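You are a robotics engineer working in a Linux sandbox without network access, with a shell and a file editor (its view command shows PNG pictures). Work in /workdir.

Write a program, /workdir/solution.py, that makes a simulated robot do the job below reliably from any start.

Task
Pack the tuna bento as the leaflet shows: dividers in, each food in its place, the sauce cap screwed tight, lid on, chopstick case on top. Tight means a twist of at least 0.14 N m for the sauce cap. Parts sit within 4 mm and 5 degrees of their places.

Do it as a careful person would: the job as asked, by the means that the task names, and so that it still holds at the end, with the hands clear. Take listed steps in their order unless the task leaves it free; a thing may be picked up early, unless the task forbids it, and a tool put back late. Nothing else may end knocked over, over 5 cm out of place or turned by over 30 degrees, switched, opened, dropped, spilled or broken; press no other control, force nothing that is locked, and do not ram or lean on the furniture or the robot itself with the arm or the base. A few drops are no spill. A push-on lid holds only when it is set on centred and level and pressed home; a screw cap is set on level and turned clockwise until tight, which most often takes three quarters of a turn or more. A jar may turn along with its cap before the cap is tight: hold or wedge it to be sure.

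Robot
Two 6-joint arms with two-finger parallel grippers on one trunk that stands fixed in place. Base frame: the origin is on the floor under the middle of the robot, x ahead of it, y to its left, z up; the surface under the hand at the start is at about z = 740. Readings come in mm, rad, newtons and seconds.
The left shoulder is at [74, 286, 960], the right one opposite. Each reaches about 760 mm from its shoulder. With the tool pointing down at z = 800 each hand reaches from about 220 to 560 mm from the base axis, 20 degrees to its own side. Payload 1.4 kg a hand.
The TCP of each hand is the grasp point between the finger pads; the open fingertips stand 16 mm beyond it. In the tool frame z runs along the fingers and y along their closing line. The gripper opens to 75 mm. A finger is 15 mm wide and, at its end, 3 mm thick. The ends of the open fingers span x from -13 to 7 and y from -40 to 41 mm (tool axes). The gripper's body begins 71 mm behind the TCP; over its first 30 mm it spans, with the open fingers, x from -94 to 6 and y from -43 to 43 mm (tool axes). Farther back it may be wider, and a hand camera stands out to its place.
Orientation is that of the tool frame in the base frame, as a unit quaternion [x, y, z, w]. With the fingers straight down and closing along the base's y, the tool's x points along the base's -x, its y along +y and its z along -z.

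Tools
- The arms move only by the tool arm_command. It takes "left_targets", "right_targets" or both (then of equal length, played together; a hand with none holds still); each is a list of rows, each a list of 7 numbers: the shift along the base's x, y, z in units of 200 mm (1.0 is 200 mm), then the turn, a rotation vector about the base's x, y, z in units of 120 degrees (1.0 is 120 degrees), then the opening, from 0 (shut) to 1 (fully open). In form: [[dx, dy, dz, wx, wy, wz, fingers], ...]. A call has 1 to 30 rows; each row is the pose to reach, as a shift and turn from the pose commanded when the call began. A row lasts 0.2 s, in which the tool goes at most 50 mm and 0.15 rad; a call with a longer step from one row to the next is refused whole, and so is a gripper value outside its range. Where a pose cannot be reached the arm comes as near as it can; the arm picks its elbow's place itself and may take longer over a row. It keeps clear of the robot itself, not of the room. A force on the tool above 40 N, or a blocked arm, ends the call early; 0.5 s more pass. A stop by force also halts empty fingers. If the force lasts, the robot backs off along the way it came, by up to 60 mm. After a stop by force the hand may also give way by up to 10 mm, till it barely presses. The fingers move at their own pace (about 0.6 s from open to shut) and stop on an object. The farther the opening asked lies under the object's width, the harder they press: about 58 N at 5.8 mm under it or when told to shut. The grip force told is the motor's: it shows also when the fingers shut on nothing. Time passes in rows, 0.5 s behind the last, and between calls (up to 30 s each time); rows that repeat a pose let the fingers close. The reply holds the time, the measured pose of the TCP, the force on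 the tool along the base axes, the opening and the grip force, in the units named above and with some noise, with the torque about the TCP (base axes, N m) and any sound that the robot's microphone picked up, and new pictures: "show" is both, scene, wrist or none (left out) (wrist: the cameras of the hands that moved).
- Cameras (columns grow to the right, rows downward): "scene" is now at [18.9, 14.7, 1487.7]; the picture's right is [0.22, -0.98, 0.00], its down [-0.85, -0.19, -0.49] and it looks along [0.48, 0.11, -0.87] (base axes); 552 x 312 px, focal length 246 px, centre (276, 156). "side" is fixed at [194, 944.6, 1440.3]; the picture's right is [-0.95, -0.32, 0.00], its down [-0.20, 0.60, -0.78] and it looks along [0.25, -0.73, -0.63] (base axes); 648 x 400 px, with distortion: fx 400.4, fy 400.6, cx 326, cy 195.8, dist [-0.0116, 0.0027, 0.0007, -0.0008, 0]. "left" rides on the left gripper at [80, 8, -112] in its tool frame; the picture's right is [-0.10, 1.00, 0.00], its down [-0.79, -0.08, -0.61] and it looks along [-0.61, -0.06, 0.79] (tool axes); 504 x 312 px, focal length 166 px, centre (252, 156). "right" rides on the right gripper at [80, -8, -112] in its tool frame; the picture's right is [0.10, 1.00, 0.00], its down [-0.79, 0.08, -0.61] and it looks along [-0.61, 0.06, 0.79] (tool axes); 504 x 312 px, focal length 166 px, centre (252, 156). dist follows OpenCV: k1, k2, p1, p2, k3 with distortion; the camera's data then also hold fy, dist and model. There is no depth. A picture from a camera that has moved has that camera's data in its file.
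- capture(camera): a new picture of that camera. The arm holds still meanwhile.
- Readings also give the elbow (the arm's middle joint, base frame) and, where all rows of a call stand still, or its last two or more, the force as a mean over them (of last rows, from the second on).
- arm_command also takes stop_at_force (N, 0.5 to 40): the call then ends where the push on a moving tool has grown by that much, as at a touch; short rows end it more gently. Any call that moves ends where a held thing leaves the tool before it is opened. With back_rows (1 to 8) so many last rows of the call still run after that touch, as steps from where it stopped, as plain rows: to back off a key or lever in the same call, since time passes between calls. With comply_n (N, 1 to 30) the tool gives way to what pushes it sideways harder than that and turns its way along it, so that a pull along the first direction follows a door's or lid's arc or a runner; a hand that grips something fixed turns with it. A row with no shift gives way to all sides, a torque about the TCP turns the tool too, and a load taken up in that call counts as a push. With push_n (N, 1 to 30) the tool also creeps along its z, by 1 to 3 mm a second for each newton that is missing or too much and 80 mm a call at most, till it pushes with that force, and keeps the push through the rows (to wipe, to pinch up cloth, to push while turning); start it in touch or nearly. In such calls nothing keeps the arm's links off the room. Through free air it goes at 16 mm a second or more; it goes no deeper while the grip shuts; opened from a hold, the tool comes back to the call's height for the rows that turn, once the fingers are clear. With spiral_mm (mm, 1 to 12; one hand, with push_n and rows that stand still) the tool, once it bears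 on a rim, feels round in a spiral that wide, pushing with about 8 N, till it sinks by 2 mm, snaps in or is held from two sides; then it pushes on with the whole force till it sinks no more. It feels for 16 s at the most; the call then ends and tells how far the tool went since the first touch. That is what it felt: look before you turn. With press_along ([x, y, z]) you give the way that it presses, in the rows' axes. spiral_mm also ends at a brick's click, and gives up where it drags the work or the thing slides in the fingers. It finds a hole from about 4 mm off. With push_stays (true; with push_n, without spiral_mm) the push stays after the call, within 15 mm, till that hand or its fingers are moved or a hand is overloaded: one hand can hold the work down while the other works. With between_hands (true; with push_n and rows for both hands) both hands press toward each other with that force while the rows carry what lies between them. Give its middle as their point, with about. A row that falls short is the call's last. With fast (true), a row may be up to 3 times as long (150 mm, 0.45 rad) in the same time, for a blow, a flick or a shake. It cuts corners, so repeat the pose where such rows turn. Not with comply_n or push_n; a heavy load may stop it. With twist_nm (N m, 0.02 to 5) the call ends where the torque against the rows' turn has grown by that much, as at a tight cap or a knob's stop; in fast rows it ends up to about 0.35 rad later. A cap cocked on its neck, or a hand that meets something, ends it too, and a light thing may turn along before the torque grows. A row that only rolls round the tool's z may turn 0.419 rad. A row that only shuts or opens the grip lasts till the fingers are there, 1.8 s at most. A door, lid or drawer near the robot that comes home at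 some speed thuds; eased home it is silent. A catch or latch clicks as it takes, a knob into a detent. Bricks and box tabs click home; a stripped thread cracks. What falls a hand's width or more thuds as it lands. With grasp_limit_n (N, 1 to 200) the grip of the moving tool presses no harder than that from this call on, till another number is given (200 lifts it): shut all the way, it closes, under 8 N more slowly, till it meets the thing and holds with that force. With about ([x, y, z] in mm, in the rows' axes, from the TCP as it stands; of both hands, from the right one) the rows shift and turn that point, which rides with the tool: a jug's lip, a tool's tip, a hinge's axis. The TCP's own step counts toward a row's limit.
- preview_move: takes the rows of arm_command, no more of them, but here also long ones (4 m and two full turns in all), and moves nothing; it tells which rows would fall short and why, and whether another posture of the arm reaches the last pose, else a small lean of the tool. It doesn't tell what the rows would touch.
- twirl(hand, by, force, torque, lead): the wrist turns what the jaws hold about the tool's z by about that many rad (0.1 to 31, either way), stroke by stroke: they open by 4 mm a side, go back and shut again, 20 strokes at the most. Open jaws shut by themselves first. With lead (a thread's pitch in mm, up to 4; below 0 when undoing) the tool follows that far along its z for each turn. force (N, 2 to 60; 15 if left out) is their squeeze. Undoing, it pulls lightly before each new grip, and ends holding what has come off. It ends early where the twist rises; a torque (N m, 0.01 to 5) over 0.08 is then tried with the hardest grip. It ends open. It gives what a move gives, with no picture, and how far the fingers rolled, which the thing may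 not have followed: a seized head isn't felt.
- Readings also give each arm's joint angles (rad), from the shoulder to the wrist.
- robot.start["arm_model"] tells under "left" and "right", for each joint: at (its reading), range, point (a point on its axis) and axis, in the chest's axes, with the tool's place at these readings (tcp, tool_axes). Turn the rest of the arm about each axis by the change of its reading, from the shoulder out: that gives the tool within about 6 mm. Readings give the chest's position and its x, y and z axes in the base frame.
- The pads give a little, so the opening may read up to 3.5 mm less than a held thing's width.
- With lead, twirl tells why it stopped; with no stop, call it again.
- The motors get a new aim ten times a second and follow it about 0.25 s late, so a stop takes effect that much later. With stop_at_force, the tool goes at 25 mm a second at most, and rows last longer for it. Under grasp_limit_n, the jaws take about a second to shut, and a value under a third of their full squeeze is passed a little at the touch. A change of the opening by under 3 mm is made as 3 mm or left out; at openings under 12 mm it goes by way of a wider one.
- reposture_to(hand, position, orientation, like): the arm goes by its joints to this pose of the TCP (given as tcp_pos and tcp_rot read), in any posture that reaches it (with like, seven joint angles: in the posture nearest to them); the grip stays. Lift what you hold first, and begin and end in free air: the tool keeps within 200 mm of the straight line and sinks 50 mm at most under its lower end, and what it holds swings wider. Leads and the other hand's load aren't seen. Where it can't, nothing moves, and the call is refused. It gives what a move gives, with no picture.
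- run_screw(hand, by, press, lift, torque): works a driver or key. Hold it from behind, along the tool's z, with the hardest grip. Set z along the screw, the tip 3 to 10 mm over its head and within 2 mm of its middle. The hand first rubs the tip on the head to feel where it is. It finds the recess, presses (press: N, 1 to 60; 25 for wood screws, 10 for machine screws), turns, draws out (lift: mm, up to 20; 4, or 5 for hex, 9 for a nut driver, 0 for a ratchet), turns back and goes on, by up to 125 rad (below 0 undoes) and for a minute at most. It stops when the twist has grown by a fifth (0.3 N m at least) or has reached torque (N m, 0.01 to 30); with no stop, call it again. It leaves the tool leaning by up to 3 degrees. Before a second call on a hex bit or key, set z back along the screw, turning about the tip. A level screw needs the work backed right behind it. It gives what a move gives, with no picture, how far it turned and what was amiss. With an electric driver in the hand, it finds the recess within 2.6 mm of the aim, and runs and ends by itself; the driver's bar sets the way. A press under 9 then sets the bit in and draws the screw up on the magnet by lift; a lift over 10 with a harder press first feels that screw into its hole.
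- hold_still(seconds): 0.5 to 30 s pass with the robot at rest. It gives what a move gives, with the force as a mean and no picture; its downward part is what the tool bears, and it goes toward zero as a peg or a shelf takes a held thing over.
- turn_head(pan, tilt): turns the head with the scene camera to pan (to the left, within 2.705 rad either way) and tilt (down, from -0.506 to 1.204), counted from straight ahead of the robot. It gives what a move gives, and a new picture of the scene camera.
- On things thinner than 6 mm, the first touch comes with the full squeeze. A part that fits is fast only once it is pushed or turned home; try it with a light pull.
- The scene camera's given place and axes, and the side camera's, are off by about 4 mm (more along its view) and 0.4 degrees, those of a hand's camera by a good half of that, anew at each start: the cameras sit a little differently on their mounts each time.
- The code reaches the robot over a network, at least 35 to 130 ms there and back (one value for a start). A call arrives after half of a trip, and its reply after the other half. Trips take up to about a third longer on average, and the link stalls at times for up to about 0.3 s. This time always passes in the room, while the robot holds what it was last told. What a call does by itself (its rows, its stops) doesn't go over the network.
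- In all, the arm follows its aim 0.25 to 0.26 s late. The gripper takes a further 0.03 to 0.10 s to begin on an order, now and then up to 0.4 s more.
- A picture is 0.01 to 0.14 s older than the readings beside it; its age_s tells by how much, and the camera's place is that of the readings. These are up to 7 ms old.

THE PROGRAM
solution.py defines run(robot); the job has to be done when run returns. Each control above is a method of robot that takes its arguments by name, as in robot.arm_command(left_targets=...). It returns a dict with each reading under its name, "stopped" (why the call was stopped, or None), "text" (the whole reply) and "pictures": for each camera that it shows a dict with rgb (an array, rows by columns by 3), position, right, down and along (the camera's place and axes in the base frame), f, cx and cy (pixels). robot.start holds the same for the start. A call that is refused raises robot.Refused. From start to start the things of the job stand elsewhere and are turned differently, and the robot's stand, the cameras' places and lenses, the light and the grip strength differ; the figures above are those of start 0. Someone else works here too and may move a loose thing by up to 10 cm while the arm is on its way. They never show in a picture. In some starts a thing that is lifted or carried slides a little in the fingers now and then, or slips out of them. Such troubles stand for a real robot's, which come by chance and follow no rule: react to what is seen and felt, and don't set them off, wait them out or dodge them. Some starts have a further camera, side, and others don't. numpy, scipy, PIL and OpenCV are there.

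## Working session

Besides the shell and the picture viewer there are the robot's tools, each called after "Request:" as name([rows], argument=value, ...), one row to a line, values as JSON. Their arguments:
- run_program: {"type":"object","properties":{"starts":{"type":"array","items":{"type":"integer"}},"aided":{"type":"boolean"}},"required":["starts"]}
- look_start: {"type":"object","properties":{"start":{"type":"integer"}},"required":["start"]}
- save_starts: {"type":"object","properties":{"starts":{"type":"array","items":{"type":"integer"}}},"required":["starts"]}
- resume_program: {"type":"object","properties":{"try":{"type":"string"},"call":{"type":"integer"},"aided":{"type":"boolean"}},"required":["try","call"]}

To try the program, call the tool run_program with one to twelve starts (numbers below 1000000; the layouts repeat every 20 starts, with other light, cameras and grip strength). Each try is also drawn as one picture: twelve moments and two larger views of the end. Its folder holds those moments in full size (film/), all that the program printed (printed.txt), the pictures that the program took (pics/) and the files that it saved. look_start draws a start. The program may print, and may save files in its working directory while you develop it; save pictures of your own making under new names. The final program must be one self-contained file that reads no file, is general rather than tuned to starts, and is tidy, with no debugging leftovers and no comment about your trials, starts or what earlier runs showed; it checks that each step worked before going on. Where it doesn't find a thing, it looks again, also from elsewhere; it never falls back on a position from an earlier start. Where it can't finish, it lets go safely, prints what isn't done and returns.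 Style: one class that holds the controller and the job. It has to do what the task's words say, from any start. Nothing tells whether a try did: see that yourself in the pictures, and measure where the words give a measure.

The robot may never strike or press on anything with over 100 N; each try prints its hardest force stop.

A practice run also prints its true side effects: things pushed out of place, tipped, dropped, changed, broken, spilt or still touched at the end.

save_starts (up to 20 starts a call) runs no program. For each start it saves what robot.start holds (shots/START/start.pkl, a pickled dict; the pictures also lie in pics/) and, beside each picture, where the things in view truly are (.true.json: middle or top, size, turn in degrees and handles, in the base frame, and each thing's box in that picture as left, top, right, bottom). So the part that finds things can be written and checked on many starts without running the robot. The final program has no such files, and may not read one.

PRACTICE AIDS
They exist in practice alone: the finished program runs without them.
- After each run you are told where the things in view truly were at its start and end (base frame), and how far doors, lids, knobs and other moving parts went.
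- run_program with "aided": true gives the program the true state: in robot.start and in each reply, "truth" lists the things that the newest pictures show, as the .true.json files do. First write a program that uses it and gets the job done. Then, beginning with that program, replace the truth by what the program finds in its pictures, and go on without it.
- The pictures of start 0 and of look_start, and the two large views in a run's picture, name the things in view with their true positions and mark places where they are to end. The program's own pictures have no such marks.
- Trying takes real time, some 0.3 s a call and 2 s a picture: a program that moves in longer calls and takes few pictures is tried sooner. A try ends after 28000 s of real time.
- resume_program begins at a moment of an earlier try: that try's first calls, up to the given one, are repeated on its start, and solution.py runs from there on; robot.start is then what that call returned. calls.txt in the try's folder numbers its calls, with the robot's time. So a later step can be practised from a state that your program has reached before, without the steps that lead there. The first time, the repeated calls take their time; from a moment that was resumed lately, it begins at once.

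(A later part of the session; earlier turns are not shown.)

Request:
run_program(starts=[607,620,626,628,629,630,632,633,634,635,639,621])

```text
start 607: the program ran to its end; ended at 2971 s after 1562 calls; force stops 0; side effects: none; picture: runs/057_start607/film.png
truly, at the start (base frame, mm): bento box middle [541.0, 205.0, 777.0], turned 71.0 degrees; long divider middle [386.0, 221.0, 767.0], turned -89.0 degrees; bento lid middle [442.0, 655.0, 761.0], turned -97.0 degrees; short divider middle [348.0, 221.0, 767.0], turned -89.0 degrees; short divider middle [310.0, 220.0, 767.0], turned -89.0 degrees; rice ball middle [538.0, -6.0, 764.0], turned 19.0 degrees; omelette slice middle [490.0, -179.0, 761.0], turned -167.0 degrees; cucumber roll middle [328.0, -101.0, 762.0], turned 112.0 degrees; rice ball middle [644.0, 12.0, 755.0], turned -162.0 degrees; omelette slice middle [440.0, -184.0, 761.0], turned 24.0 degrees; cucumber roll middle [294.0, -26.0, 762.0], turned 102.0 degrees; seared tuna slice middle [401.0, -62.0, 758.0], turned -88.0 degrees; seared tuna slice middle [469.0, -58.0, 758.0], turned -69.0 degrees; seared tuna slice middle [478.0, -122.0, 758.0], turned -89.0 degrees; bean cup middle [596.0, -231.0, 758.0], turned -122.0 degrees; ginger cup middle [373.0, -214.0, 763.0], turned 157.0 degrees
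truly, at the end (base frame, mm): bento box middle [503.0, 281.0, 777.0], turned 91.0 degrees; long divider middle [504.0, 281.0, 777.0], turned -89.0 degrees; bento lid middle [504.0, 280.0, 810.0], turned 91.0 degrees; short divider middle [503.0, 321.0, 777.0], turned 2.0 degrees; short divider middle [504.0, 241.0, 777.0], turned 1.0 degrees; rice ball middle [461.0, 181.0, 774.0], turned -89.0 degrees; omelette slice middle [460.0, 378.0, 771.0], turned 91.0 degrees; cucumber roll middle [547.0, 220.0, 772.0], turned 142.0 degrees; rice ball middle [460.0, 218.0, 774.0], turned 91.0 degrees; omelette slice middle [461.0, 344.0, 771.0], turned 91.0 degrees; cucumber roll middle [549.0, 183.0, 772.0], turned -123.0 degrees; seared tuna slice middle [462.0, 256.0, 768.0], turned -89.0 degrees; seared tuna slice middle [461.0, 304.0, 768.0], turned 90.0 degrees; seared tuna slice middle [461.0, 281.0, 768.0], turned -90.0 degrees; bean cup middle [547.0, 262.0, 773.0], turned -140.0 degrees; ginger cup middle [546.0, 301.0, 773.0], turned 98.0 degrees
[1562] t=2971 done case  real 3124 cpu 198

start 620: the program ran to its end; ended at 2011 s after 1212 calls; force stops 0; side effects: none; picture: runs/057_start620/film.png
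truly, at the start (base frame, mm): bento box middle [547.0, 22.0, 775.0], turned -180.0 degrees; long divider middle [393.0, 70.0, 767.0], turned -90.0 degrees; bento lid middle [427.0, 489.0, 761.0], turned -2.0 degrees; short divider middle [355.0, 70.0, 767.0], turned -90.0 degrees; short divider middle [317.0, 70.0, 767.0], turned -90.0 degrees; rice ball middle [645.0, -111.0, 754.0], turned 19.0 degrees; omelette slice middle [560.0, -255.0, 761.0], turned -90.0 degrees; cucumber roll middle [280.0, -327.0, 758.0], turned -169.0 degrees; rice ball middle [650.0, -187.0, 755.0], turned 32.0 degrees; omelette slice middle [502.0, -339.0, 761.0], turned 98.0 degrees; cucumber roll middle [364.0, -145.0, 762.0], turned 75.0 degrees; seared tuna slice middle [410.0, -252.0, 758.0], turned -47.0 degrees; seared tuna slice middle [480.0, -215.0, 758.0], turned -90.0 degrees; seared tuna slice middle [560.0, -315.0, 758.0], turned -20.0 degrees; bean cup middle [575.0, -388.0, 757.0], turned -12.0 degrees; ginger cup middle [327.0, -72.0, 763.0], turned -1.0 degrees
truly, at the end (base frame, mm): bento box middle [509.0, 266.0, 777.0], turned -91.0 degrees; long divider middle [509.0, 266.0, 777.0], turned -91.0 degrees; bento lid middle [510.0, 265.0, 810.0], turned 89.0 degrees; short divider middle [510.0, 306.0, 777.0], turned -1.0 degrees; short divider middle [509.0, 226.0, 777.0], turned -1.0 degrees; rice ball middle [554.0, 363.0, 774.0], turned -91.0 degrees; omelette slice middle [551.0, 202.0, 771.0], turned 89.0 degrees; cucumber roll middle [467.0, 330.0, 772.0], turned -157.0 degrees; rice ball middle [554.0, 328.0, 774.0], turned -91.0 degrees; omelette slice middle [552.0, 166.0, 771.0], turned -91.0 degrees; cucumber roll middle [468.0, 367.0, 772.0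], turned 149.0 degrees; seared tuna slice middle [551.0, 289.0, 768.0], turned 89.0 degrees; seared tuna slice middle [551.0, 242.0, 768.0], turned -91.0 degrees; seared tuna slice middle [550.0, 267.0, 768.0], turned -91.0 degrees; bean cup middle [467.0, 286.0, 773.0], turned 73.0 degrees; ginger cup middle [466.0, 247.0, 773.0], turned 11.0 degrees
[1212] t=2011 done case  real 2428 cpu 163

start 626: the program ran to its end; ended at 1877 s after 948 calls; force stops 0; side effects: none; picture: runs/057_start626/film.png
truly, at the start (base frame, mm): bento box middle [565.0, 139.0, 777.0], turned -91.0 degrees; long divider middle [438.0, 140.0, 767.0], turned -91.0 degrees; bento lid middle [603.0, 518.0, 761.0], turned 32.0 degrees; short divider middle [400.0, 140.0, 767.0], turned -91.0 degrees; short divider middle [362.0, 141.0, 767.0], turned -91.0 degrees; rice ball middle [677.0, -285.0, 760.0], turned -68.0 degrees; omelette slice middle [496.0, -279.0, 761.0], turned -54.0 degrees; cucumber roll middle [488.0, -116.0, 762.0], turned -118.0 degrees; rice ball middle [694.0, 53.0, 754.0], turned 68.0 degrees; omelette slice middle [603.0, -273.0, 761.0], turned 148.0 degrees; cucumber roll middle [309.0, -259.0, 755.0], turned 85.0 degrees; seared tuna slice middle [501.0, -53.0, 758.0], turned -125.0 degrees; seared tuna slice middle [614.0, -195.0, 758.0], turned 66.0 degrees; seared tuna slice middle [546.0, -171.0, 758.0], turned -4.0 degrees; bean cup middle [358.0, -192.0, 763.0], turned -67.0 degrees; ginger cup middle [400.0, -262.0, 763.0], turned -169.0 degrees
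truly, at the end (base frame, mm): bento box middle [465.0, 422.0, 777.0], turned -76.0 degrees; long divider middle [465.0, 423.0, 777.0], turned -76.0 degrees; bento lid middle [419.0, 720.0, 751.0], turned 90.0 degrees; short divider middle [455.0, 462.0, 777.0], turned 14.0 degrees; short divider middle [475.0, 384.0, 777.0], turned 14.0 degrees; rice ball middle [678.0, -285.0, 760.0], turned -69.0 degrees; omelette slice middle [522.0, 372.0, 771.0], turned -76.0 degrees; cucumber roll middle [488.0, -116.0, 762.0], turned -118.0 degrees; rice ball middle [458.0, 145.0, 774.0], turned 98.0 degrees; omelette slice middle [530.0, 339.0, 771.0], turned -76.0 degrees; cucumber roll middle [309.0, -259.0, 755.0], turned 85.0 degrees; seared tuna slice middle [499.0, 457.0, 768.0], turned 105.0 degrees; seared tuna slice middle [504.0, 435.0, 768.0], turned 105.0 degrees; seared tuna slice middle [511.0, 411.0, 768.0], turned -75.0 degrees; bean cup middle [358.0, -192.0, 763.0], turned -67.0 degrees; ginger cup middle [400.0, -262.0, 763.0], turned -169.0 degrees
[948] t=1877 done omelette KeyError: 'too many sweeps' real 1863 cpu 155

start 628: the program ran to its end; ended at 2192 s after 1278 calls; force stops 0; side effects: bento egg1 broken; picture: runs/057_start628/film.png
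truly, at the start (base frame, mm): bento box middle [614.0, 114.0, 775.0], turned -171.0 degrees; long divider middle [443.0, 120.0, 767.0], turned -90.0 degrees; bento lid middle [503.0, 538.0, 761.0], turned 150.0 degrees; short divider middle [405.0, 120.0, 767.0], turned -90.0 degrees; short divider middle [367.0, 120.0, 767.0], turned -90.0 degrees; rice ball middle [701.0, -94.0, 754.0], turned 81.0 degrees; omelette slice middle [610.0, -205.0, 761.0], turned -90.0 degrees; cucumber roll middle [356.0, -77.0, 762.0], turned -100.0 degrees; rice ball middle [704.0, -297.0, 754.0], turned 11.0 degrees; omelette slice middle [579.0, -286.0, 761.0], turned 30.0 degrees; cucumber roll middle [380.0, -11.0, 762.0], turned -110.0 degrees; seared tuna slice middle [444.0, -332.0, 754.0], turned 123.0 degrees; seared tuna slice middle [550.0, -157.0, 758.0], turned 51.0 degrees; seared tuna slice middle [526.0, -294.0, 758.0], turned 21.0 degrees; bean cup middle [532.0, -59.0, 763.0], turned -96.0 degrees; ginger cup middle [321.0, 9.0, 757.0], turned -8.0 degrees
truly, at the end (base frame, mm): bento box middle [468.0, 401.0, 777.0], turned -77.0 degrees; long divider middle [469.0, 401.0, 777.0], turned -77.0 degrees; bento lid middle [469.0, 400.0, 810.0], turned -77.0 degrees; short divider middle [460.0, 440.0, 777.0], turned 13.0 degrees; short divider middle [478.0, 362.0, 777.0], turned 13.0 degrees; rice ball middle [490.0, 505.0, 774.0], turned -77.0 degrees; omelette slice middle [525.0, 348.0, 771.0], turned 103.0 degrees; cucumber roll middle [413.0, 452.0, 772.0], turned -73.0 degrees; rice ball middle [496.0, 471.0, 774.0], turned 102.0 degrees; omelette slice middle [531.0, 315.0, 771.0], turned 103.0 degrees; cucumber roll middle [406.0, 487.0, 772.0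], turned -127.0 degrees; seared tuna slice middle [516.0, 386.0, 768.0], turned 103.0 degrees; seared tuna slice middle [505.0, 434.0, 768.0], turned 102.0 degrees; seared tuna slice middle [511.0, 409.0, 768.0], turned -77.0 degrees; bean cup middle [423.0, 410.0, 773.0], turned -22.0 degrees; ginger cup middle [430.0, 373.0, 773.0], turned 21.0 degrees
[1278] t=2192 done case  real 2665 cpu 166

start 629: the program ran to its end; ended at 2315 s after 1309 calls; force stops 0; side effects: none; picture: runs/057_start629/film.png
truly, at the start (base frame, mm): bento box middle [594.0, 48.0, 777.0], turned 93.0 degrees; long divider middle [443.0, 20.0, 767.0], turned -90.0 degrees; bento lid middle [535.0, 408.0, 761.0], turned 70.0 degrees; short divider middle [405.0, 20.0, 767.0], turned -90.0 degrees; short divider middle [367.0, 20.0, 767.0], turned -90.0 degrees; rice ball middle [703.0, -304.0, 754.0], turned 133.0 degrees; omelette slice middle [610.0, -305.0, 761.0], turned -90.0 degrees; cucumber roll middle [367.0, -351.0, 762.0], turned -24.0 degrees; rice ball middle [558.0, -446.0, 755.0], turned -78.0 degrees; omelette slice middle [610.0, -365.0, 761.0], turned -90.0 degrees; cucumber roll middle [363.0, -148.0, 762.0], turned -31.0 degrees; seared tuna slice middle [439.0, -235.0, 758.0], turned 55.0 degrees; seared tuna slice middle [595.0, -262.0, 758.0], turned -70.0 degrees; seared tuna slice middle [531.0, -348.0, 758.0], turned -28.0 degrees; bean cup middle [657.0, -435.0, 758.0], turned 76.0 degrees; ginger cup middle [364.0, -214.0, 763.0], turned 103.0 degrees
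truly, at the end (base frame, mm): bento box middle [481.0, 300.0, 777.0], turned 90.0 degrees; long divider middle [481.0, 299.0, 777.0], turned -90.0 degrees; bento lid middle [480.0, 301.0, 810.0], turned 90.0 degrees; short divider middle [482.0, 340.0, 777.0], turned 0.0 degrees; short divider middle [482.0, 259.0, 777.0], turned 1.0 degrees; rice ball middle [436.0, 238.0, 774.0], turned 91.0 degrees; omelette slice middle [436.0, 363.0, 771.0], turned 90.0 degrees; cucumber roll middle [524.0, 237.0, 772.0], turned -70.0 degrees; rice ball middle [438.0, 201.0, 774.0], turned -90.0 degrees; omelette slice middle [438.0, 398.0, 771.0], turned -90.0 degrees; cucumber roll middle [526.0, 203.0, 772.0], turned -2.0 degrees; seared tuna slice middle [439.0, 274.0, 768.0], turned -90.0 degrees; seared tuna slice middle [439.0, 323.0, 768.0], turned 90.0 degrees; seared tuna slice middle [437.0, 299.0, 768.0], turned 90.0 degrees; bean cup middle [524.0, 281.0, 773.0], turned -18.0 degrees; ginger cup middle [524.0, 318.0, 773.0], turned 164.0 degrees
[1309] t=2315 done case  real 2768 cpu 142

start 630: the program ran to its end; ended at 2157 s after 1259 calls; force stops 0; side effects: none; picture: runs/057_start630/film.png
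truly, at the start (base frame, mm): bento box middle [625.0, 52.0, 777.0], turned -91.0 degrees; long divider middle [498.0, 53.0, 767.0], turned -91.0 degrees; bento lid middle [534.0, 442.0, 761.0], turned 82.0 degrees; short divider middle [460.0, 53.0, 767.0], turned -91.0 degrees; short divider middle [422.0, 54.0, 767.0], turned -91.0 degrees; rice ball middle [643.0, -121.0, 764.0], turned 156.0 degrees; omelette slice middle [560.0, -352.0, 761.0], turned 30.0 degrees; cucumber roll middle [383.0, -68.0, 758.0], turned -99.0 degrees; rice ball middle [738.0, -346.0, 754.0], turned 3.0 degrees; omelette slice middle [625.0, -345.0, 761.0], turned 129.0 degrees; cucumber roll middle [480.0, -173.0, 762.0], turned -135.0 degrees; seared tuna slice middle [579.0, -129.0, 758.0], turned -114.0 degrees; seared tuna slice middle [553.0, -285.0, 758.0], turned 39.0 degrees; seared tuna slice middle [653.0, -281.0, 758.0], turned 8.0 degrees; bean cup middle [443.0, -258.0, 763.0], turned -95.0 degrees; ginger cup middle [392.0, -255.0, 763.0], turned 175.0 degrees
truly, at the end (base frame, mm): bento box middle [500.0, 351.0, 777.0], turned -90.0 degrees; long divider middle [500.0, 351.0, 777.0], turned 90.0 degrees; bento lid middle [499.0, 352.0, 810.0], turned 90.0 degrees; short divider middle [500.0, 392.0, 777.0], turned 0.0 degrees; short divider middle [500.0, 310.0, 777.0], turned 0.0 degrees; rice ball middle [544.0, 450.0, 774.0], turned 90.0 degrees; omelette slice middle [542.0, 286.0, 771.0], turned 90.0 degrees; cucumber roll middle [459.0, 448.0, 772.0], turned -162.0 degrees; rice ball middle [544.0, 413.0, 774.0], turned -90.0 degrees; omelette slice middle [543.0, 253.0, 771.0], turned -90.0 degrees; cucumber roll middle [458.0, 412.0, 772.0],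 turned -90.0 degrees; seared tuna slice middle [542.0, 374.0, 768.0], turned -90.0 degrees; seared tuna slice middle [543.0, 325.0, 768.0], turned 90.0 degrees; seared tuna slice middle [543.0, 348.0, 768.0], turned -91.0 degrees; bean cup middle [457.0, 370.0, 773.0], turned -69.0 degrees; ginger cup middle [457.0, 332.0, 773.0], turned -169.0 degrees
[1259] t=2157 done case  real 2533 cpu 172

start 632: the program ran to its end; ended at 2450 s after 1385 calls; force stops 0; side effects: bento tuna2 broken; picture: runs/057_start632/film.png
truly, at the start (base frame, mm): bento box middle [570.0, 120.0, 777.0], turned -90.0 degrees; long divider middle [443.0, 120.0, 767.0], turned -90.0 degrees; bento lid middle [555.0, 468.0, 761.0], turned 12.0 degrees; short divider middle [405.0, 120.0, 767.0], turned -90.0 degrees; short divider middle [367.0, 120.0, 767.0], turned -90.0 degrees; rice ball middle [685.0, -145.0, 760.0], turned -133.0 degrees; omelette slice middle [597.0, -209.0, 761.0], turned 122.0 degrees; cucumber roll middle [325.0, 71.0, 757.0], turned 162.0 degrees; rice ball middle [686.0, -312.0, 754.0], turned -4.0 degrees; omelette slice middle [653.0, -246.0, 761.0], turned -180.0 degrees; cucumber roll middle [450.0, -139.0, 762.0], turned -90.0 degrees; seared tuna slice middle [356.0, -44.0, 758.0], turned -120.0 degrees; seared tuna slice middle [500.0, -194.0, 758.0], turned 51.0 degrees; seared tuna slice middle [507.0, -300.0, 758.0], turned 5.0 degrees; bean cup middle [452.0, -302.0, 763.0], turned -126.0 degrees; ginger cup middle [520.0, -86.0, 763.0], turned -64.0 degrees
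truly, at the end (base frame, mm): bento box middle [472.0, 405.0, 777.0], turned -75.0 degrees; long divider middle [472.0, 404.0, 777.0], turned -75.0 degrees; bento lid middle [473.0, 405.0, 810.0], turned -75.0 degrees; short divider middle [462.0, 444.0, 777.0], turned 14.0 degrees; short divider middle [483.0, 365.0, 777.0], turned 15.0 degrees; rice ball middle [488.0, 509.0, 774.0], turned -76.0 degrees; omelette slice middle [530.0, 354.0, 771.0], turned 105.0 degrees; cucumber roll middle [406.0, 488.0, 772.0], turned 149.0 degrees; rice ball middle [496.0, 477.0, 774.0], turned -76.0 degrees; omelette slice middle [538.0, 322.0, 771.0], turned 105.0 degrees; cucumber roll middle [414.0, 454.0, 772.0], turned -105.0 degrees; seared tuna slice middle [507.0, 438.0, 768.0], turned -76.0 degrees; seared tuna slice middle [520.0, 391.0, 768.0], turned 105.0 degrees; seared tuna slice middle [513.0, 415.0, 768.0], turned 105.0 degrees; bean cup middle [427.0, 411.0, 773.0], turned -143.0 degrees; ginger cup middle [435.0, 375.0, 773.0], turned -34.0 degrees
[1385] t=2450 done case  real 2927 cpu 172

start 633: the program ran to its end; ended at 2153 s after 1276 calls; force stops 0; side effects: none; picture: runs/057_start633/film.png
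truly, at the start (base frame, mm): bento box middle [506.0, 69.0, 775.0], turned -13.0 degrees; long divider middle [343.0, 20.0, 767.0], turned -90.0 degrees; bento lid middle [418.0, 441.0, 761.0], turned -178.0 degrees; short divider middle [305.0, 20.0, 767.0], turned -90.0 degrees; short divider middle [267.0, 20.0, 767.0], turned -90.0 degrees; rice ball middle [596.0, -368.0, 755.0], turned 5.0 degrees; omelette slice middle [486.0, -332.0, 761.0], turned 89.0 degrees; cucumber roll middle [440.0, -143.0, 762.0], turned -164.0 degrees; rice ball middle [602.0, -179.0, 754.0], turned -78.0 degrees; omelette slice middle [517.0, -395.0, 761.0], turned -95.0 degrees; cucumber roll middle [357.0, -343.0, 762.0], turned 163.0 degrees; seared tuna slice middle [369.0, -142.0, 758.0], turned 101.0 degrees; seared tuna slice middle [430.0, -265.0, 758.0], turned -90.0 degrees; seared tuna slice middle [430.0, -325.0, 758.0], turned -90.0 degrees; bean cup middle [287.0, -280.0, 763.0], turned 65.0 degrees; ginger cup middle [427.0, -433.0, 758.0], turned 48.0 degrees
truly, at the end (base frame, mm): bento box middle [456.0, 276.0, 777.0], turned 90.0 degrees; long divider middle [456.0, 277.0, 777.0], turned 90.0 degrees; bento lid middle [455.0, 277.0, 810.0], turned -90.0 degrees; short divider middle [457.0, 236.0, 777.0], turned 0.0 degrees; short divider middle [456.0, 316.0, 777.0], turned 0.0 degrees; rice ball middle [413.0, 214.0, 774.0], turned 90.0 degrees; omelette slice middle [414.0, 338.0, 771.0], turned -90.0 degrees; cucumber roll middle [500.0, 179.0, 772.0], turned 156.0 degrees; rice ball middle [415.0, 178.0, 774.0], turned 90.0 degrees; omelette slice middle [415.0, 373.0, 771.0], turned -90.0 degrees; cucumber roll middle [500.0, 214.0, 772.0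], turned 104.0 degrees; seared tuna slice middle [414.0, 250.0, 768.0], turned 90.0 degrees; seared tuna slice middle [415.0, 300.0, 768.0], turned -90.0 degrees; seared tuna slice middle [414.0, 277.0, 768.0], turned -90.0 degrees; bean cup middle [500.0, 258.0, 773.0], turned -130.0 degrees; ginger cup middle [500.0, 295.0, 773.0], turned 43.0 degrees
[1276] t=2153 done case  real 2606 cpu 140

start 634: the program ran to its end; ended at 1828 s after 1071 calls; force stops 0; side effects: none; picture: runs/057_start634/film.png
truly, at the start (base frame, mm): bento box middle [500.0, 11.0, 775.0], turned 174.0 degrees; long divider middle [338.0, 29.0, 767.0], turned -91.0 degrees; bento lid middle [437.0, 419.0, 761.0], turned -103.0 degrees; short divider middle [300.0, 30.0, 767.0], turned -91.0 degrees; short divider middle [262.0, 30.0, 767.0], turned -91.0 degrees; rice ball middle [559.0, -200.0, 764.0], turned -158.0 degrees; omelette slice middle [520.0, -284.0, 761.0], turned 77.0 degrees; cucumber roll middle [344.0, -139.0, 762.0], turned 119.0 degrees; rice ball middle [573.0, -395.0, 761.0], turned -107.0 degrees; omelette slice middle [501.0, -357.0, 761.0], turned -91.0 degrees; cucumber roll middle [256.0, -367.0, 762.0], turned 25.0 degrees; seared tuna slice middle [397.0, -218.0, 758.0], turned 31.0 degrees; seared tuna slice middle [414.0, -318.0, 758.0], turned 40.0 degrees; seared tuna slice middle [425.0, -392.0, 758.0], turned 94.0 degrees; bean cup middle [342.0, -296.0, 763.0], turned -91.0 degrees; ginger cup middle [311.0, -424.0, 758.0], turned 99.0 degrees
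truly, at the end (base frame, mm): bento box middle [465.0, 295.0, 777.0], turned 89.0 degrees; long divider middle [465.0, 296.0, 777.0], turned -91.0 degrees; bento lid middle [464.0, 296.0, 810.0], turned -91.0 degrees; short divider middle [466.0, 336.0, 777.0], turned 0.0 degrees; short divider middle [465.0, 255.0, 777.0], turned 0.0 degrees; rice ball middle [422.0, 198.0, 774.0], turned -92.0 degrees; omelette slice middle [422.0, 359.0, 771.0], turned -91.0 degrees; cucumber roll middle [506.0, 197.0, 772.0], turned 164.0 degrees; rice ball middle [422.0, 234.0, 774.0], turned -91.0 degrees; omelette slice middle [421.0, 394.0, 771.0], turned -91.0 degrees; cucumber roll middle [507.0, 233.0, 772.0], turned -3.0 degrees; seared tuna slice middle [422.0, 271.0, 768.0], turned 89.0 degrees; seared tuna slice middle [422.0, 321.0, 768.0], turned 90.0 degrees; seared tuna slice middle [421.0, 296.0, 768.0], turned -91.0 degrees; bean cup middle [508.0, 276.0, 773.0], turned 134.0 degrees; ginger cup middle [509.0, 314.0, 773.0], turned -169.0 degrees
[1071] t=1828 done case  real 2180 cpu 128

start 635: the program ran to its end; ended at 2265 s after 1279 calls; force stops 0; side effects: none; picture: runs/057_start635/film.png
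truly, at the start (base frame, mm): bento box middle [570.0, 170.0, 777.0], turned -90.0 degrees; long divider middle [443.0, 170.0, 767.0], turned -90.0 degrees; bento lid middle [532.0, 579.0, 761.0], turned -32.0 degrees; short divider middle [405.0, 170.0, 767.0], turned -90.0 degrees; short divider middle [367.0, 170.0, 767.0], turned -90.0 degrees; rice ball middle [710.0, 12.0, 754.0], turned -135.0 degrees; omelette slice middle [593.0, -149.0, 761.0], turned -170.0 degrees; cucumber roll middle [649.0, -283.0, 757.0], turned -47.0 degrees; rice ball middle [648.0, -96.0, 764.0], turned -79.0 degrees; omelette slice middle [646.0, -177.0, 761.0], turned -81.0 degrees; cucumber roll middle [370.0, -213.0, 762.0], turned -108.0 degrees; seared tuna slice middle [452.0, -145.0, 758.0], turned 156.0 degrees; seared tuna slice middle [530.0, -115.0, 758.0], turned -90.0 degrees; seared tuna slice middle [555.0, -233.0, 758.0], turned -143.0 degrees; bean cup middle [368.0, -38.0, 763.0], turned -59.0 degrees; ginger cup middle [495.0, -288.0, 757.0], turned 17.0 degrees
truly, at the end (base frame, mm): bento box middle [486.0, 450.0, 777.0], turned -60.0 degrees; long divider middle [486.0, 451.0, 777.0], turned -60.0 degrees; bento lid middle [485.0, 451.0, 810.0], turned -60.0 degrees; short divider middle [467.0, 486.0, 777.0], turned 30.0 degrees; short divider middle [506.0, 416.0, 777.0], turned 30.0 degrees; rice ball middle [475.0, 556.0, 774.0], turned -60.0 degrees; omelette slice middle [554.0, 418.0, 771.0], turned 120.0 degrees; cucumber roll middle [418.0, 484.0, 772.0], turned -96.0 degrees; rice ball middle [492.0, 526.0, 774.0], turned 120.0 degrees; omelette slice middle [572.0, 387.0, 771.0], turned 120.0 degrees; cucumber roll middle [402.0, 514.0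, 772.0], turned -165.0 degrees; seared tuna slice middle [511.0, 494.0, 768.0], turned 120.0 degrees; seared tuna slice middle [533.0, 450.0, 768.0], turned 121.0 degrees; seared tuna slice middle [523.0, 473.0, 768.0], turned -59.0 degrees; bean cup middle [440.0, 444.0, 773.0], turned -28.0 degrees; ginger cup middle [458.0, 413.0, 773.0], turned -58.0 degrees
[1279] t=2264 done case  real 2682 cpu 161

start 639: the program ran to its end; ended at 2079 s after 1233 calls; force stops 0; side effects: none; picture: runs/057_start639/film.png
truly, at the start (base frame, mm): bento box middle [530.0, 31.0, 777.0], turned -103.0 degrees; long divider middle [393.0, 20.0, 767.0], turned -90.0 degrees; bento lid middle [517.0, 400.0, 761.0], turned -47.0 degrees; short divider middle [355.0, 20.0, 767.0], turned -90.0 degrees; short divider middle [317.0, 20.0, 767.0], turned -90.0 degrees; rice ball middle [627.0, -202.0, 763.0], turned 118.0 degrees; omelette slice middle [534.0, -299.0, 761.0], turned -84.0 degrees; cucumber roll middle [327.0, -154.0, 762.0], turned -73.0 degrees; rice ball middle [512.0, -448.0, 755.0], turned -71.0 degrees; omelette slice middle [560.0, -365.0, 761.0], turned -90.0 degrees; cucumber roll middle [446.0, -152.0, 762.0], turned 128.0 degrees; seared tuna slice middle [480.0, -205.0, 758.0], turned -90.0 degrees; seared tuna slice middle [444.0, -260.0, 758.0], turned 95.0 degrees; seared tuna slice middle [450.0, -347.0, 758.0], turned 157.0 degrees; bean cup middle [400.0, -305.0, 763.0], turned -90.0 degrees; ginger cup middle [400.0, -370.0, 763.0], turned -90.0 degrees
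truly, at the end (base frame, mm): bento box middle [496.0, 305.0, 777.0], turned -90.0 degrees; long divider middle [497.0, 304.0, 777.0], turned -90.0 degrees; bento lid middle [497.0, 304.0, 810.0], turned 90.0 degrees; short divider middle [497.0, 345.0, 777.0], turned 0.0 degrees; short divider middle [497.0, 264.0, 777.0], turned 0.0 degrees; rice ball middle [540.0, 405.0, 774.0], turned 92.0 degrees; omelette slice middle [539.0, 241.0, 771.0], turned 90.0 degrees; cucumber roll middle [454.0, 402.0, 772.0], turned 1.0 degrees; rice ball middle [538.0, 366.0, 774.0], turned -90.0 degrees; omelette slice middle [540.0, 208.0, 771.0], turned 90.0 degrees; cucumber roll middle [454.0, 367.0, 772.0], turned 74.0 degrees; seared tuna slice middle [539.0, 328.0, 768.0], turned 90.0 degrees; seared tuna slice middle [539.0, 280.0, 768.0], turned 90.0 degrees; seared tuna slice middle [537.0, 303.0, 768.0], turned -90.0 degrees; bean cup middle [455.0, 323.0, 773.0], turned 45.0 degrees; ginger cup middle [452.0, 286.0, 773.0], turned -135.0 degrees
[1233] t=2079 done case  real 2466 cpu 131

start 621: the program ran to its end; ended at 1824 s after 1064 calls; force stops 0; side effects: none; picture: runs/057_start621/film.png
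truly, at the start (base frame, mm): bento box middle [482.0, 255.0, 777.0], turned 80.0 degrees; long divider middle [343.0, 170.0, 767.0], turned -90.0 degrees; bento lid middle [364.0, 567.0, 761.0], turned -178.0 degrees; short divider middle [305.0, 170.0, 767.0], turned -90.0 degrees; short divider middle [267.0, 170.0, 767.0], turned -90.0 degrees; rice ball middle [608.0, -26.0, 754.0], turned 62.0 degrees; omelette slice middle [510.0, -155.0, 761.0], turned -90.0 degrees; cucumber roll middle [329.0, -116.0, 762.0], turned -41.0 degrees; rice ball middle [589.0, -168.0, 754.0], turned 172.0 degrees; omelette slice middle [396.0, -182.0, 761.0], turned -70.0 degrees; cucumber roll middle [460.0, -284.0, 757.0], turned 36.0 degrees; seared tuna slice middle [306.0, -287.0, 753.0], turned 54.0 degrees; seared tuna slice middle [430.0, -115.0, 758.0], turned -90.0 degrees; seared tuna slice middle [456.0, -175.0, 758.0], turned -3.0 degrees; bean cup middle [322.0, -199.0, 763.0], turned -81.0 degrees; ginger cup middle [280.0, -23.0, 763.0], turned -59.0 degrees
truly, at the end (base frame, mm): bento box middle [460.0, 291.0, 777.0], turned 90.0 degrees; long divider middle [461.0, 291.0, 777.0], turned -90.0 degrees; bento lid middle [460.0, 292.0, 810.0], turned -90.0 degrees; short divider middle [461.0, 332.0, 777.0], turned 0.0 degrees; short divider middle [461.0, 250.0, 777.0], turned 0.0 degrees; rice ball middle [418.0, 192.0, 774.0], turned -90.0 degrees; omelette slice middle [417.0, 387.0, 771.0], turned -90.0 degrees; cucumber roll middle [503.0, 195.0, 772.0], turned 7.0 degrees; rice ball middle [419.0, 229.0, 774.0], turned -90.0 degrees; omelette slice middle [418.0, 355.0, 771.0], turned -89.0 degrees; cucumber roll middle [503.0, 227.0, 772.0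], turned -129.0 degrees; seared tuna slice middle [418.0, 315.0, 768.0], turned 90.0 degrees; seared tuna slice middle [417.0, 268.0, 768.0], turned -90.0 degrees; seared tuna slice middle [417.0, 290.0, 768.0], turned 90.0 degrees; bean cup middle [504.0, 274.0, 773.0], turned -80.0 degrees; ginger cup middle [503.0, 309.0, 773.0], turned -102.0 degrees
[1064] t=1824 done case  real 2183 cpu 129
```

```bash
cd /workdir && cat lg.sh; ./lg.sh 057_628 omelette 60 | cut -c1-220; echo; ./lg.sh 057_632 tuna 70 | cut -c1-220; ls runs/057_start628 | head -50
```

```text
#!/bin/bash
# lg.sh RUN_START PHASE [lines] : log from that phase on
r=runs/${1/_/_start}; echo "--- $1"; sed -n "/===== $2/,\$p" $r/log.txt | grep -v '^  \|^Trace\|^$\|^During\|state saved' | sed 's/ t=[0-9.]*//; s/  */ /g' | cut -c1-230 | head -${3:-60}
--- 057_628
[482] ===== omelette
[482] PICK omelette right [ 618.6 -200.6 760.9] tilt 0 tool tilt 25 askew 0 open 46/26 cost 0.9/2.8 -> [427.2 -60.4 761. ] yaw 110 tilt 0
[500] grasp miss [ 0.3 0.5 0.7 -0. -0. -0. ] width 24.8 force 5.7
[510] PICK omelette left [424.5 -60. 760.9] tilt 0 tool tilt 16 askew 0 open 62/42 cost 0.7/1.2 -> [522.7 352.7 771. ] yaw -77 tilt 0
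[522] grasp miss [ 1.2 -0.2 1.2 0.5 0.5 0.4] width 41.2 force 2.7
[538] release [ 0.8 1.1 4.7 0.5 -0.4 -0. ] width 41.2 
[542] SITS omelette [-0.3 1. 0. ] yaw 0.6 tilt 0.0 
[544] SITS tuna [0.6 0.5 0. ] yaw 0.4 tilt 0.0 
[544] PICK omelette right [ 587.3 -281.8 761.1] tilt 0 tool tilt 16 askew 0 open 62/42 cost 0.7/2.6 -> [427.2 -60.4 761. ] yaw 0 tilt 0
[556] grasp miss [-1.1 0.2 -0.2 -0. 0.1 0.3] width 41.0 force 1.9
[565] PICK omelette left [427.4 -60.1 761. ] tilt 0 tool tilt 8 askew 0 open 62/42 cost 1.1/1.6 -> [530.5 319.9 771. ] yaw 103 tilt 0
[585] grasp miss [-0. 0.1 -0. 0.2 0.2 0.1] width 42.0 force 1.1
[586] arm_command {'stopped': 'stopped in row 5 (left hand): the held thing left the tool; the commanded pose is now the measured one'}
placing the omelette: the omelette slipped out of the fingers
[587] setback 1
[597] look for omelette [429.3 -62.9 761. ] 30 from 589 0.59 tilt 0
[597] PICK omelette right [430.8 -62.5 761. ] tilt 0 tool tilt 0 askew 0 open 46/26 cost 0.2/2.2 -> [427.2 -60.4 761. ] yaw -90 tilt 0
[604] GAUGE omelette 26.3 26.0 []
[604] grasp miss [ 1.2 1.2 2.1 -0.3 0.2 -0. ] width 25.0 force 5.3
[613] PICK omelette left [427. -58.1 761. ] tilt 0 tool tilt 8 askew 0 open 62/42 cost 0.9/1.4 -> [530.6 319.8 771. ] yaw 103 tilt 0
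[638] grasp miss [-0.2 0.1 0.5 -0.2 -0. 0.1] width 38.2 force 1.7
[652] release [-0.2 0.3 1.5 0.1 -0. -0. ] width 38.2 
[656] SITS omelette [-1. -1.3 0. ] yaw 0.1 tilt 0.0 
[658] SITS omelette [-0.1 1.1 0. ] yaw 0.4 tilt 0.0 
[658] ===== rice
[658] PICK rice ball right [708.5 -88.6 754.6] tilt 0 tool tilt 47 askew 17 open 55/31 cost 4.8/6.9 -> [427.2 -60.4 765.3] yaw 90 tilt 2
[670] see rice ball FAILED -0.53 0.53
[677] GAUGE rice ball 30.9 31.0 []
[677] grasp miss [ 0.7 -0.3 0.2 1.4 -0.9 2.3] width 30.5 force 1.6
[686] PICK rice ball right [429.1 -61.4 764.6] tilt 0 tool tilt 0 askew 0 open 51/31 cost 0.1/2.2 -> [427.2 -60.4 764.5] yaw 90 tilt 0
[693] GAUGE rice ball 30.8 31.0 []
[693] grasp miss [-0.4 -0.8 1.2 0.1 0. -0.1] width 30.0 force 3.1
[702] PICK rice ball left [426.8 -60. 764.5] tilt 0 tool tilt 16 askew 0 open 68/48 cost 1.3/2.5 -> [484.7 511.5 774.5] yaw -77 tilt 0
[717] grasp miss [-0.2 1.3 0.4 -0.4 -0.2 -0.4] width 46.0 force 5.9
[742] release [ 0.3 1. 1.1 0.1 0.4 -0.5] width 46.0 
[747] SITS rice ball [2.3 0.2 0. ] yaw 0.5 tilt 0.0 
[747] PICK rice ball right [ 714.7 -292. 754.7] tilt 0 tool tilt 45 askew 0 open 68/48 cost 4.4/6.3 -> [427.2 -60.4 764.5] yaw 100 tilt 0
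[765] grasp miss [ 0.3 0.8 -2. -0.1 0. -0. ] width 47.5 force 1.8
[775] PICK rice ball right [424.5 -61.6 764.5] tilt 0 tool tilt 0 askew 0 open 51/31 cost 0.2/2.2 -> [427.2 -60.4 764.5] yaw -90 tilt 0
[782] GAUGE rice ball 31.0 31.0 []
[782] grasp miss [ 1.5 0. 1.8 -0.1 0.2 -0. ] width 30.5 force 1.9
[792] PICK rice ball left [426. -61.8 764.5] tilt 0 tool tilt 0 askew 0 open 68/48 cost 0.6/2.0 -> [493.1 476.6 774.6] yaw 103 tilt 0
[806] grasp miss [-0.3 1.1 -1.7 -0.1 -0.1 0.2] width 45.0 force 1.2
[817] release [ 0.3 -0.5 3.1 -0.3 0.1 -0.1] width 46.0 
[821] SITS rice ball [-0.1 0.3 -0. ] yaw -0.1 tilt 0.0 
[823] SITS tuna [-0.1 0.7 0. ] yaw -0.7 tilt 0.0 
[825] SITS rice ball [2.2 1.7 0. ] yaw -1.9 tilt 0.0 
[825] ===== cups
[825] PICK ginger cup left [325.3 8.9 758.1] tilt 20 tool tilt 20 askew 0 open 55/35 cost 0.6/0.8 -> [428.5 376.9 772.9] yaw 29 tilt 0
[841] grasp miss [-1.5 1. 0.3 0.8 0.5 -0.1] width 35.5 force 3.4
[842] arm_command {'stopped': 'stopped in row 4 (left hand): the held thing left the tool; the commanded pose is now the measured one'}
placing the ginger cup: the ginger cup slipped out of the fingers
[842] setback 1
[848] see ginger cup FAILED 0.64 0.81
[848] see ginger cup FAILED 0.92 0.37
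[848] see ginger cup FAILED 0.86 0.39
[848] see ginger cup FAILED 0.87 0.38
[848] see ginger cup FAILED 0.77 0.36
[848] see ginger cup FAILED 0.44 0.33
[848] see ginger cup FAILED 0.75 0.36

--- 057_632
[276] ===== tuna
[276] PICK tuna left [353.1 -44.1 758. ] tilt 0 tool tilt 0 askew 0 open 64/44 cost 0.1/1.0 -> [505.8 437.9 767.9] yaw 104 tilt 0
[286] grasp miss [ 0.9 -1. 0.9 0. 0.1 -0.2] width 42.6 force 4.1
[302] release [ 0.3 -0.2 2. -0.1 -0. -0.1] width 42.6 
[306] SITS tuna [ 0.9 -0.1 -0. ] yaw -0.9 tilt 0.0 
[306] PICK tuna right [ 496.4 -195.1 757.9] tilt 0 tool tilt 0 askew 0 open 64/44 cost 0.1/0.4 -> [359.6 10. 758. ] yaw 0 tilt 0
[315] grasp miss [ 1.1 1. 0.5 -0.1 0.3 -0.4] width 42.6 force 4.4
[323] PICK tuna left [358.6 9.3 758. ] tilt 0 tool tilt 0 askew 0 open 64/44 cost 0.1/0.9 -> [518.2 390.9 767.8] yaw 104 tilt 0
[340] grasp miss [ 0.4 0.3 -1.2 0.5 0.1 -0.1] width 43.8 force 1.3
[369] release [ 0.1 -0.2 3.3 0.4 -0. -0.1] width 43.8 
[373] SITS tuna [ 0.5 -0.1 0. ] yaw 0.4 tilt 0.0 
[373] PICK tuna right [ 502.7 -301.2 758. ] tilt 0 tool tilt 0 askew 0 open 64/44 cost 0.1/0.3 -> [359.6 10. 758. ] yaw 0 tilt 0
[381] grasp miss [ 0.6 -0.7 1.1 -0. 0.1 -0. ] width 42.6 force 4.4
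[389] PICK tuna left [359.6 10.7 758. ] tilt 0 tool tilt 0 askew 0 open 64/44 cost 0.1/0.9 -> [512.2 414.5 767.8] yaw -76 tilt 0
[403] grasp miss [-0.1 -0.3 -0.3 -0.2 -0.2 -0. ] width 43.8 force 1.1
[405] arm_command {'stopped': 'stopped in row 15 (left hand): the held thing left the tool; the commanded pose is now the measured one'}
placing the tuna: the tuna slipped out of the fingers
[406] setback 1
[411] see tuna FAILED -0.34 0.31
[411] see tuna FAILED -0.46 0.97
[411] see tuna FAILED -0.32 0.86
[411] look for tuna [443.7 142.3 758. ] 30 from 406 0.51 tilt 0
[411] PICK tuna left [443.2 143.1 757.8] tilt 0 tool tilt 0 askew 0 open 64/44 cost 0.1/0.9 -> [512.2 414.6 767.8] yaw -76 tilt 0
[423] grasp miss [-1.3 0.4 -0. 0.3 -0.3 -0.1] width 39.3 force 1.5
[442] release [ 0.8 0.3 0.7 0.5 -0.2 0.1] width 39.3 
[446] SITS tuna [-0.2 -2.8 0. ] yaw -0.2 tilt 0.0 
[448] SITS tuna [ 1.1 -0.2 -0. ] yaw -0.6 tilt 0.0 
[450] SITS tuna [ 0.4 -0.1 0. ] yaw 0.0 tilt 0.0 
[450] ===== omelette
[450] PICK omelette right [ 593.6 -210.5 761.1] tilt 0 tool tilt 25 askew 0 open 46/26 cost 0.9/1.2 -> [359.6 10. 761. ] yaw -170 tilt 0
[462] grasp miss [-1. 0.1 -0.5 0.2 0.3 -0.1] width 25.2 force 3.9
[471] PICK omelette left [358.7 9.4 761. ] tilt 0 tool tilt 0 askew 0 open 62/42 cost 0.4/0.8 -> [528.2 352.6 770.8] yaw 105 tilt 0
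[481] grasp miss [ 0.7 1.4 0.2 -0.3 0. -0.1] width 41.7 force 6.9
[482] arm_command {'stopped': 'stopped in row 1 (left hand): the held thing left the tool; the commanded pose is now the measured one'}
[492] release [ 0. -0.8 3.6 -0.1 0. 0. ] width 39.6 
[496] SITS omelette [-0.3 0.1 0. ] yaw -0.8 tilt 0.0 
[498] SITS tuna [ 1. -0.2 0. ] yaw -0.0 tilt 0.0 
[498] PICK omelette right [ 649.6 -248.3 761.1] tilt 0 tool tilt 35 askew 0 open 62/42 cost 1.1/1.5 -> [359.6 10. 761. ] yaw 60 tilt 0
[516] grasp miss [-0. -0.5 -0.4 -0.2 0.1 -0. ] width 40.8 force 4.3
[525] PICK omelette left [361.7 10.2 761. ] tilt 0 tool tilt 0 askew 0 open 62/42 cost 0.2/0.8 -> [536.5 319.8 770.7] yaw -76 tilt 0
[536] grasp miss [-0.6 -1.5 1.1 0.2 -0.2 0.4] width 40.5 force 5.0
[548] release [ 0.3 0.2 1.9 -0.1 0. -0. ] width 40.5 
[552] SITS omelette [-0.9 0.2 -0. ] yaw -0.8 tilt 0.0 
[555] SITS omelette [0.2 0.1 0. ] yaw -1.0 tilt 0.0 
[555] ===== rice
[555] PICK rice ball right [ 682. -147.8 760.4] tilt 14 tool tilt 38 askew 12 open 58/48 cost 7.7/8.8 -> [359.6 10. 768.6] yaw 60 tilt 9
placing the rice ball: the fingers do not get round the rice ball
[574] setback 1
[580] look for rice ball [ 682.1 -147.9 760.3] 30 from 575 0.65 tilt 13
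[580] PICK rice ball right [ 683.5 -148. 760. ] tilt 13 tool tilt 39 askew 8 open 56/48 cost 8.4/10.8 -> [359.6 10. 770.8] yaw 99 tilt 16
[616] grasp miss [ 4.2 2.2 -2.1 -0.9 1.7 0.2] width 50.1 force 1.5
[625] PICK rice ball left [357.1 12.3 764.5] tilt 0 tool tilt 0 askew 0 open 51/31 cost 0.2/0.8 -> [359.6 10. 764.5] yaw 30 tilt 0
[628] see rice ball FAILED -1.00 0.07
[628] see rice ball FAILED -0.81 0.10
placing the rice ball: the rice ball is not where it was
[628] setback 2
[633] look for rice ball [357.1 12.3 764.5] 30 from 629 0.00 
[645] look for rice ball [410.1 -37.8 764.4] 30 from 639 0.54 tilt 0
[645] PICK rice ball right [408.7 -36.8 764.5] tilt 0 tool tilt 0 askew 0 open 51/31 cost 0.2/0.7 -> [359.6 10. 764.5] yaw 50 tilt 0
[655] GAUGE rice ball 30.9 31.0 []
[655] grasp miss [-0. 0.3 0.2 -0. -0.5 -0.2] width 29.7 force 5.0
[664] PICK rice ball left [359.7 8.9 764.5] tilt 0 tool tilt 0 askew 0 open 68/48 cost 0.2/1.7 -> [486.7 511.2 774.5] yaw 105 tilt 0
[672] grasp miss [ 1.5 0.6 0.5 -0.4 0.7 -0.1] width 46.8 force 2.4
[688] release [-0.9 1.1 1.4 0.4 0.1 -0.1] width 47.1 
[692] SITS rice ball [ 2.2 -0.6 -0. ] yaw 0.2 tilt 0.0 
[692] PICK rice ball right [ 682.7 -315. 754.9] tilt 0 tool tilt 35 askew 0 open 68/48 cost 4.1/4.4 -> [359.6 10. 764.5] yaw 60 tilt 0
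[713] grasp miss [-0.8 -0.1 1.1 0.2 -0.4 -0. ] width 47.1 force 1.5
[722] PICK rice ball left [358.7 9.1 764.5] tilt 0 tool tilt 0 askew 0 open 51/31 cost 0.2/0.6 -> [359.6 10. 764.5] yaw 90 tilt 0
[733] GAUGE rice ball 30.7 31.0 []
[733] grasp miss [ 1.3 0.6 -0.3 -0.1 0.3 -0.2] width 29.7 force 3.9
box.stamp
box.state
calls.pkl
calls.txt
cap.stamp
cap.state
case.stamp
case.state
check.stamp
check.state
cups.stamp
cups.state
dividers.stamp
dividers.state
fan.stamp
fan.state
film
film.png
lid.stamp
lid.state
log.txt
obs.pkl
omelette.stamp
omelette.state
pics
pot.stamp
pot.state
printed.txt
rice.stamp
rice.state
rolls.stamp
rolls.state
solution.py
survey.stamp
survey.state
tuna.stamp
tuna.state
```

```bash
cd /workdir && cat tmp/c1.py; ./lg.sh 057_626 rice 70 | cut -c1-220
```

```text
"""c1.py RUN_S a b : calls"""
import pickle,sys,numpy as np
np.set_printoptions(precision=2,suppress=True,linewidth=200)
r=sys.argv[1].replace('_','_start'); a,b=int(sys.argv[2]),int(sys.argv[3])
C=[]
with open(f'/workdir/runs/{r}/calls.pkl','rb') as f:
    while True:
        try: C.append(pickle.load(f))
        except EOFError: break
for n,name,kw,rep in C:
    if a<=n<=b and name!='capture':
        h='right' if 'right_targets' in kw or kw.get('hand')=='right' else 'left'
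        rows=np.array(kw.get(h+'_targets',[[0]*7]))
        print(n,name[:3],h[0],len(rows),(rows[-1,:3]*200).round().astype(int),'op',round(rows[-1,6]*75),np.round(rep[h+'_tcp_pos']).astype(int),'w',rep[h+'_width'],'g',rep[h+'_grip_force'],*(['F',rep[h+'_ft_force'],'q',np.array(rep[h+'_joint angles'])[[0,1,3,4,5,6]]] if len(sys.argv)>4 else []),(rep.get('stopped') or '')[:12],kw.get('grasp_limit_n',''))
--- 057_626
[540] ===== rice
[540] PICK rice ball left [694. 28.8 755.3] tilt 0 tool tilt 47 askew 1 open 51/31 cost 3.8/6.1 -> [ 347. -132.2 765.5] yaw -10 tilt 2
[555] see rice ball FAILED -0.65 0.32
[555] see rice ball FAILED -0.58 0.32
[562] grasp miss [ 0.3 1.1 0.9 -0.4 1.4 0.1] width 31.0 force 1.6
[563] arm_command {'stopped': 'stopped in row 6 (left hand): the held thing left the tool; the commanded pose is now the measured one'}
placing the rice ball: the rice ball slipped out of the fingers
[563] setback 1
[569] look for rice ball [694.9 27.6 764.5] 30 from 565 0.60 tilt 13
[569] PICK rice ball left [684.1 30.7 759.8] tilt 13 tool tilt 43 askew 39 open 45/31 cost 10.0/12.7 -> [385.7 130.1 766. ] yaw 30 tilt 4
placing the rice ball: the left hand was stopped on its way
[599] setback 2
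[600] arm_command {'stopped': 'stopped in row 8 (left hand): the arm was blocked; the commanded pose is now the measured one'}
[602] PICK rice ball left [684.9 30.1 760.6] tilt 15 tool tilt 41 askew 29 open 45/31 cost 11.6/14.6 -> [445.6 126.8 766.3] yaw 89 tilt 4
[633] GAUGE rice ball 35.7 31.0 []
[633] grasp miss [ 0.5 1.2 1. -1.6 0.4 0. ] width 34.5 force 4.9
[639] arm_command {'stopped': 'stopped in row 3 (left hand): the held thing left the tool; the commanded pose is now the measured one'}
[640] reposture_to {'stopped': 'stopped (left hand): the held thing left the tool; the commanded pose is now the measured one'}
placing the rice ball: the rice ball slipped out of the fingers
[641] setback 3
[646] look for rice ball [445. 126.9 764.5] 30 from 642 0.00 
[656] see rice ball FAILED 0.18 0.27
[656] see rice ball FAILED 0.48 0.55
[656] look for rice ball [463.8 125.1 764.6] 30 from 652 0.14 tilt 0
[656] table views
[683] look for rice ball [462.1 371.2 806.2] 30 from 678 0.00 
[687] see divided box FAILED 0.35 0.36
[687] see rice ball FAILED 0.15 0.36
[687] look for rice ball [460.4 144.5 764.6] 30 from 683 0.24 tilt 19
[689] see case FAILED 0.65 0.95
[692] look for rice ball [408.8 386. 815.6] 30 from 687 0.00 
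[692] table views
[718] look for rice ball [409.3 690.3 776.7] 30 from 713 0.00 
[722] see rice ball FAILED 0.21 0.38
[722] see rice ball FAILED 0.06 0.40
[722] see rice ball FAILED 0.39 0.63
[722] look for rice ball [460.1 127.9 764.4] 30 from 718 0.09 tilt 56
placing the rice ball: the rice ball is not to be found
[722] setback 4
[723] table views
[750] look for rice ball [395.9 489. 771.3] 30 from 745 0.00 
[754] look for rice ball [446.4 357.9 808.7] 30 from 750 0.00 
[758] look for rice ball [465.2 143.8 764.9] 30 from 754 0.00 
[758] table views
placing the rice ball: the rice ball is not to be found
[780] setback 5
[780] table views
[808] see rice ball FAILED -0.05 0.37
[808] see rice ball FAILED 0.01 0.42
[808] look for rice ball [468.2 112.8 764.6] 30 from 803 0.13 tilt 0
[808] table views
placing the rice ball: the rice ball is not to be found
[829] setback 6
[829] table views
[857] look for rice ball [455.6 673.1 772.6] 30 from 851 0.00 
[861] look for rice ball [447. 643.5 762.2] 30 from 857 0.00 
[865] see rice ball FAILED -0.15 0.24
[865] see rice ball FAILED 0.29 0.56
[865] look for rice ball [460.6 139.5 764.4] 30 from 861 0.14 tilt 0
[865] table views
[891] look for rice ball [468.5 141.1 765. ] 30 from 886 0.00 
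placing the rice ball: the rice ball is not to be found
[891] setback 7
[892] table views
[920] look for rice ball [462.6 135.8 764.4] 30 from 914 0.00 
[920] table views
[947] see rice ball FAILED 0.24 0.32
[947] see rice ball FAILED 0.22 0.64
[947] look for rice ball [467.8 140.3 764.5] 30 from 942 0.18 tilt 0
placing the rice ball: the rice ball is not to be found
```

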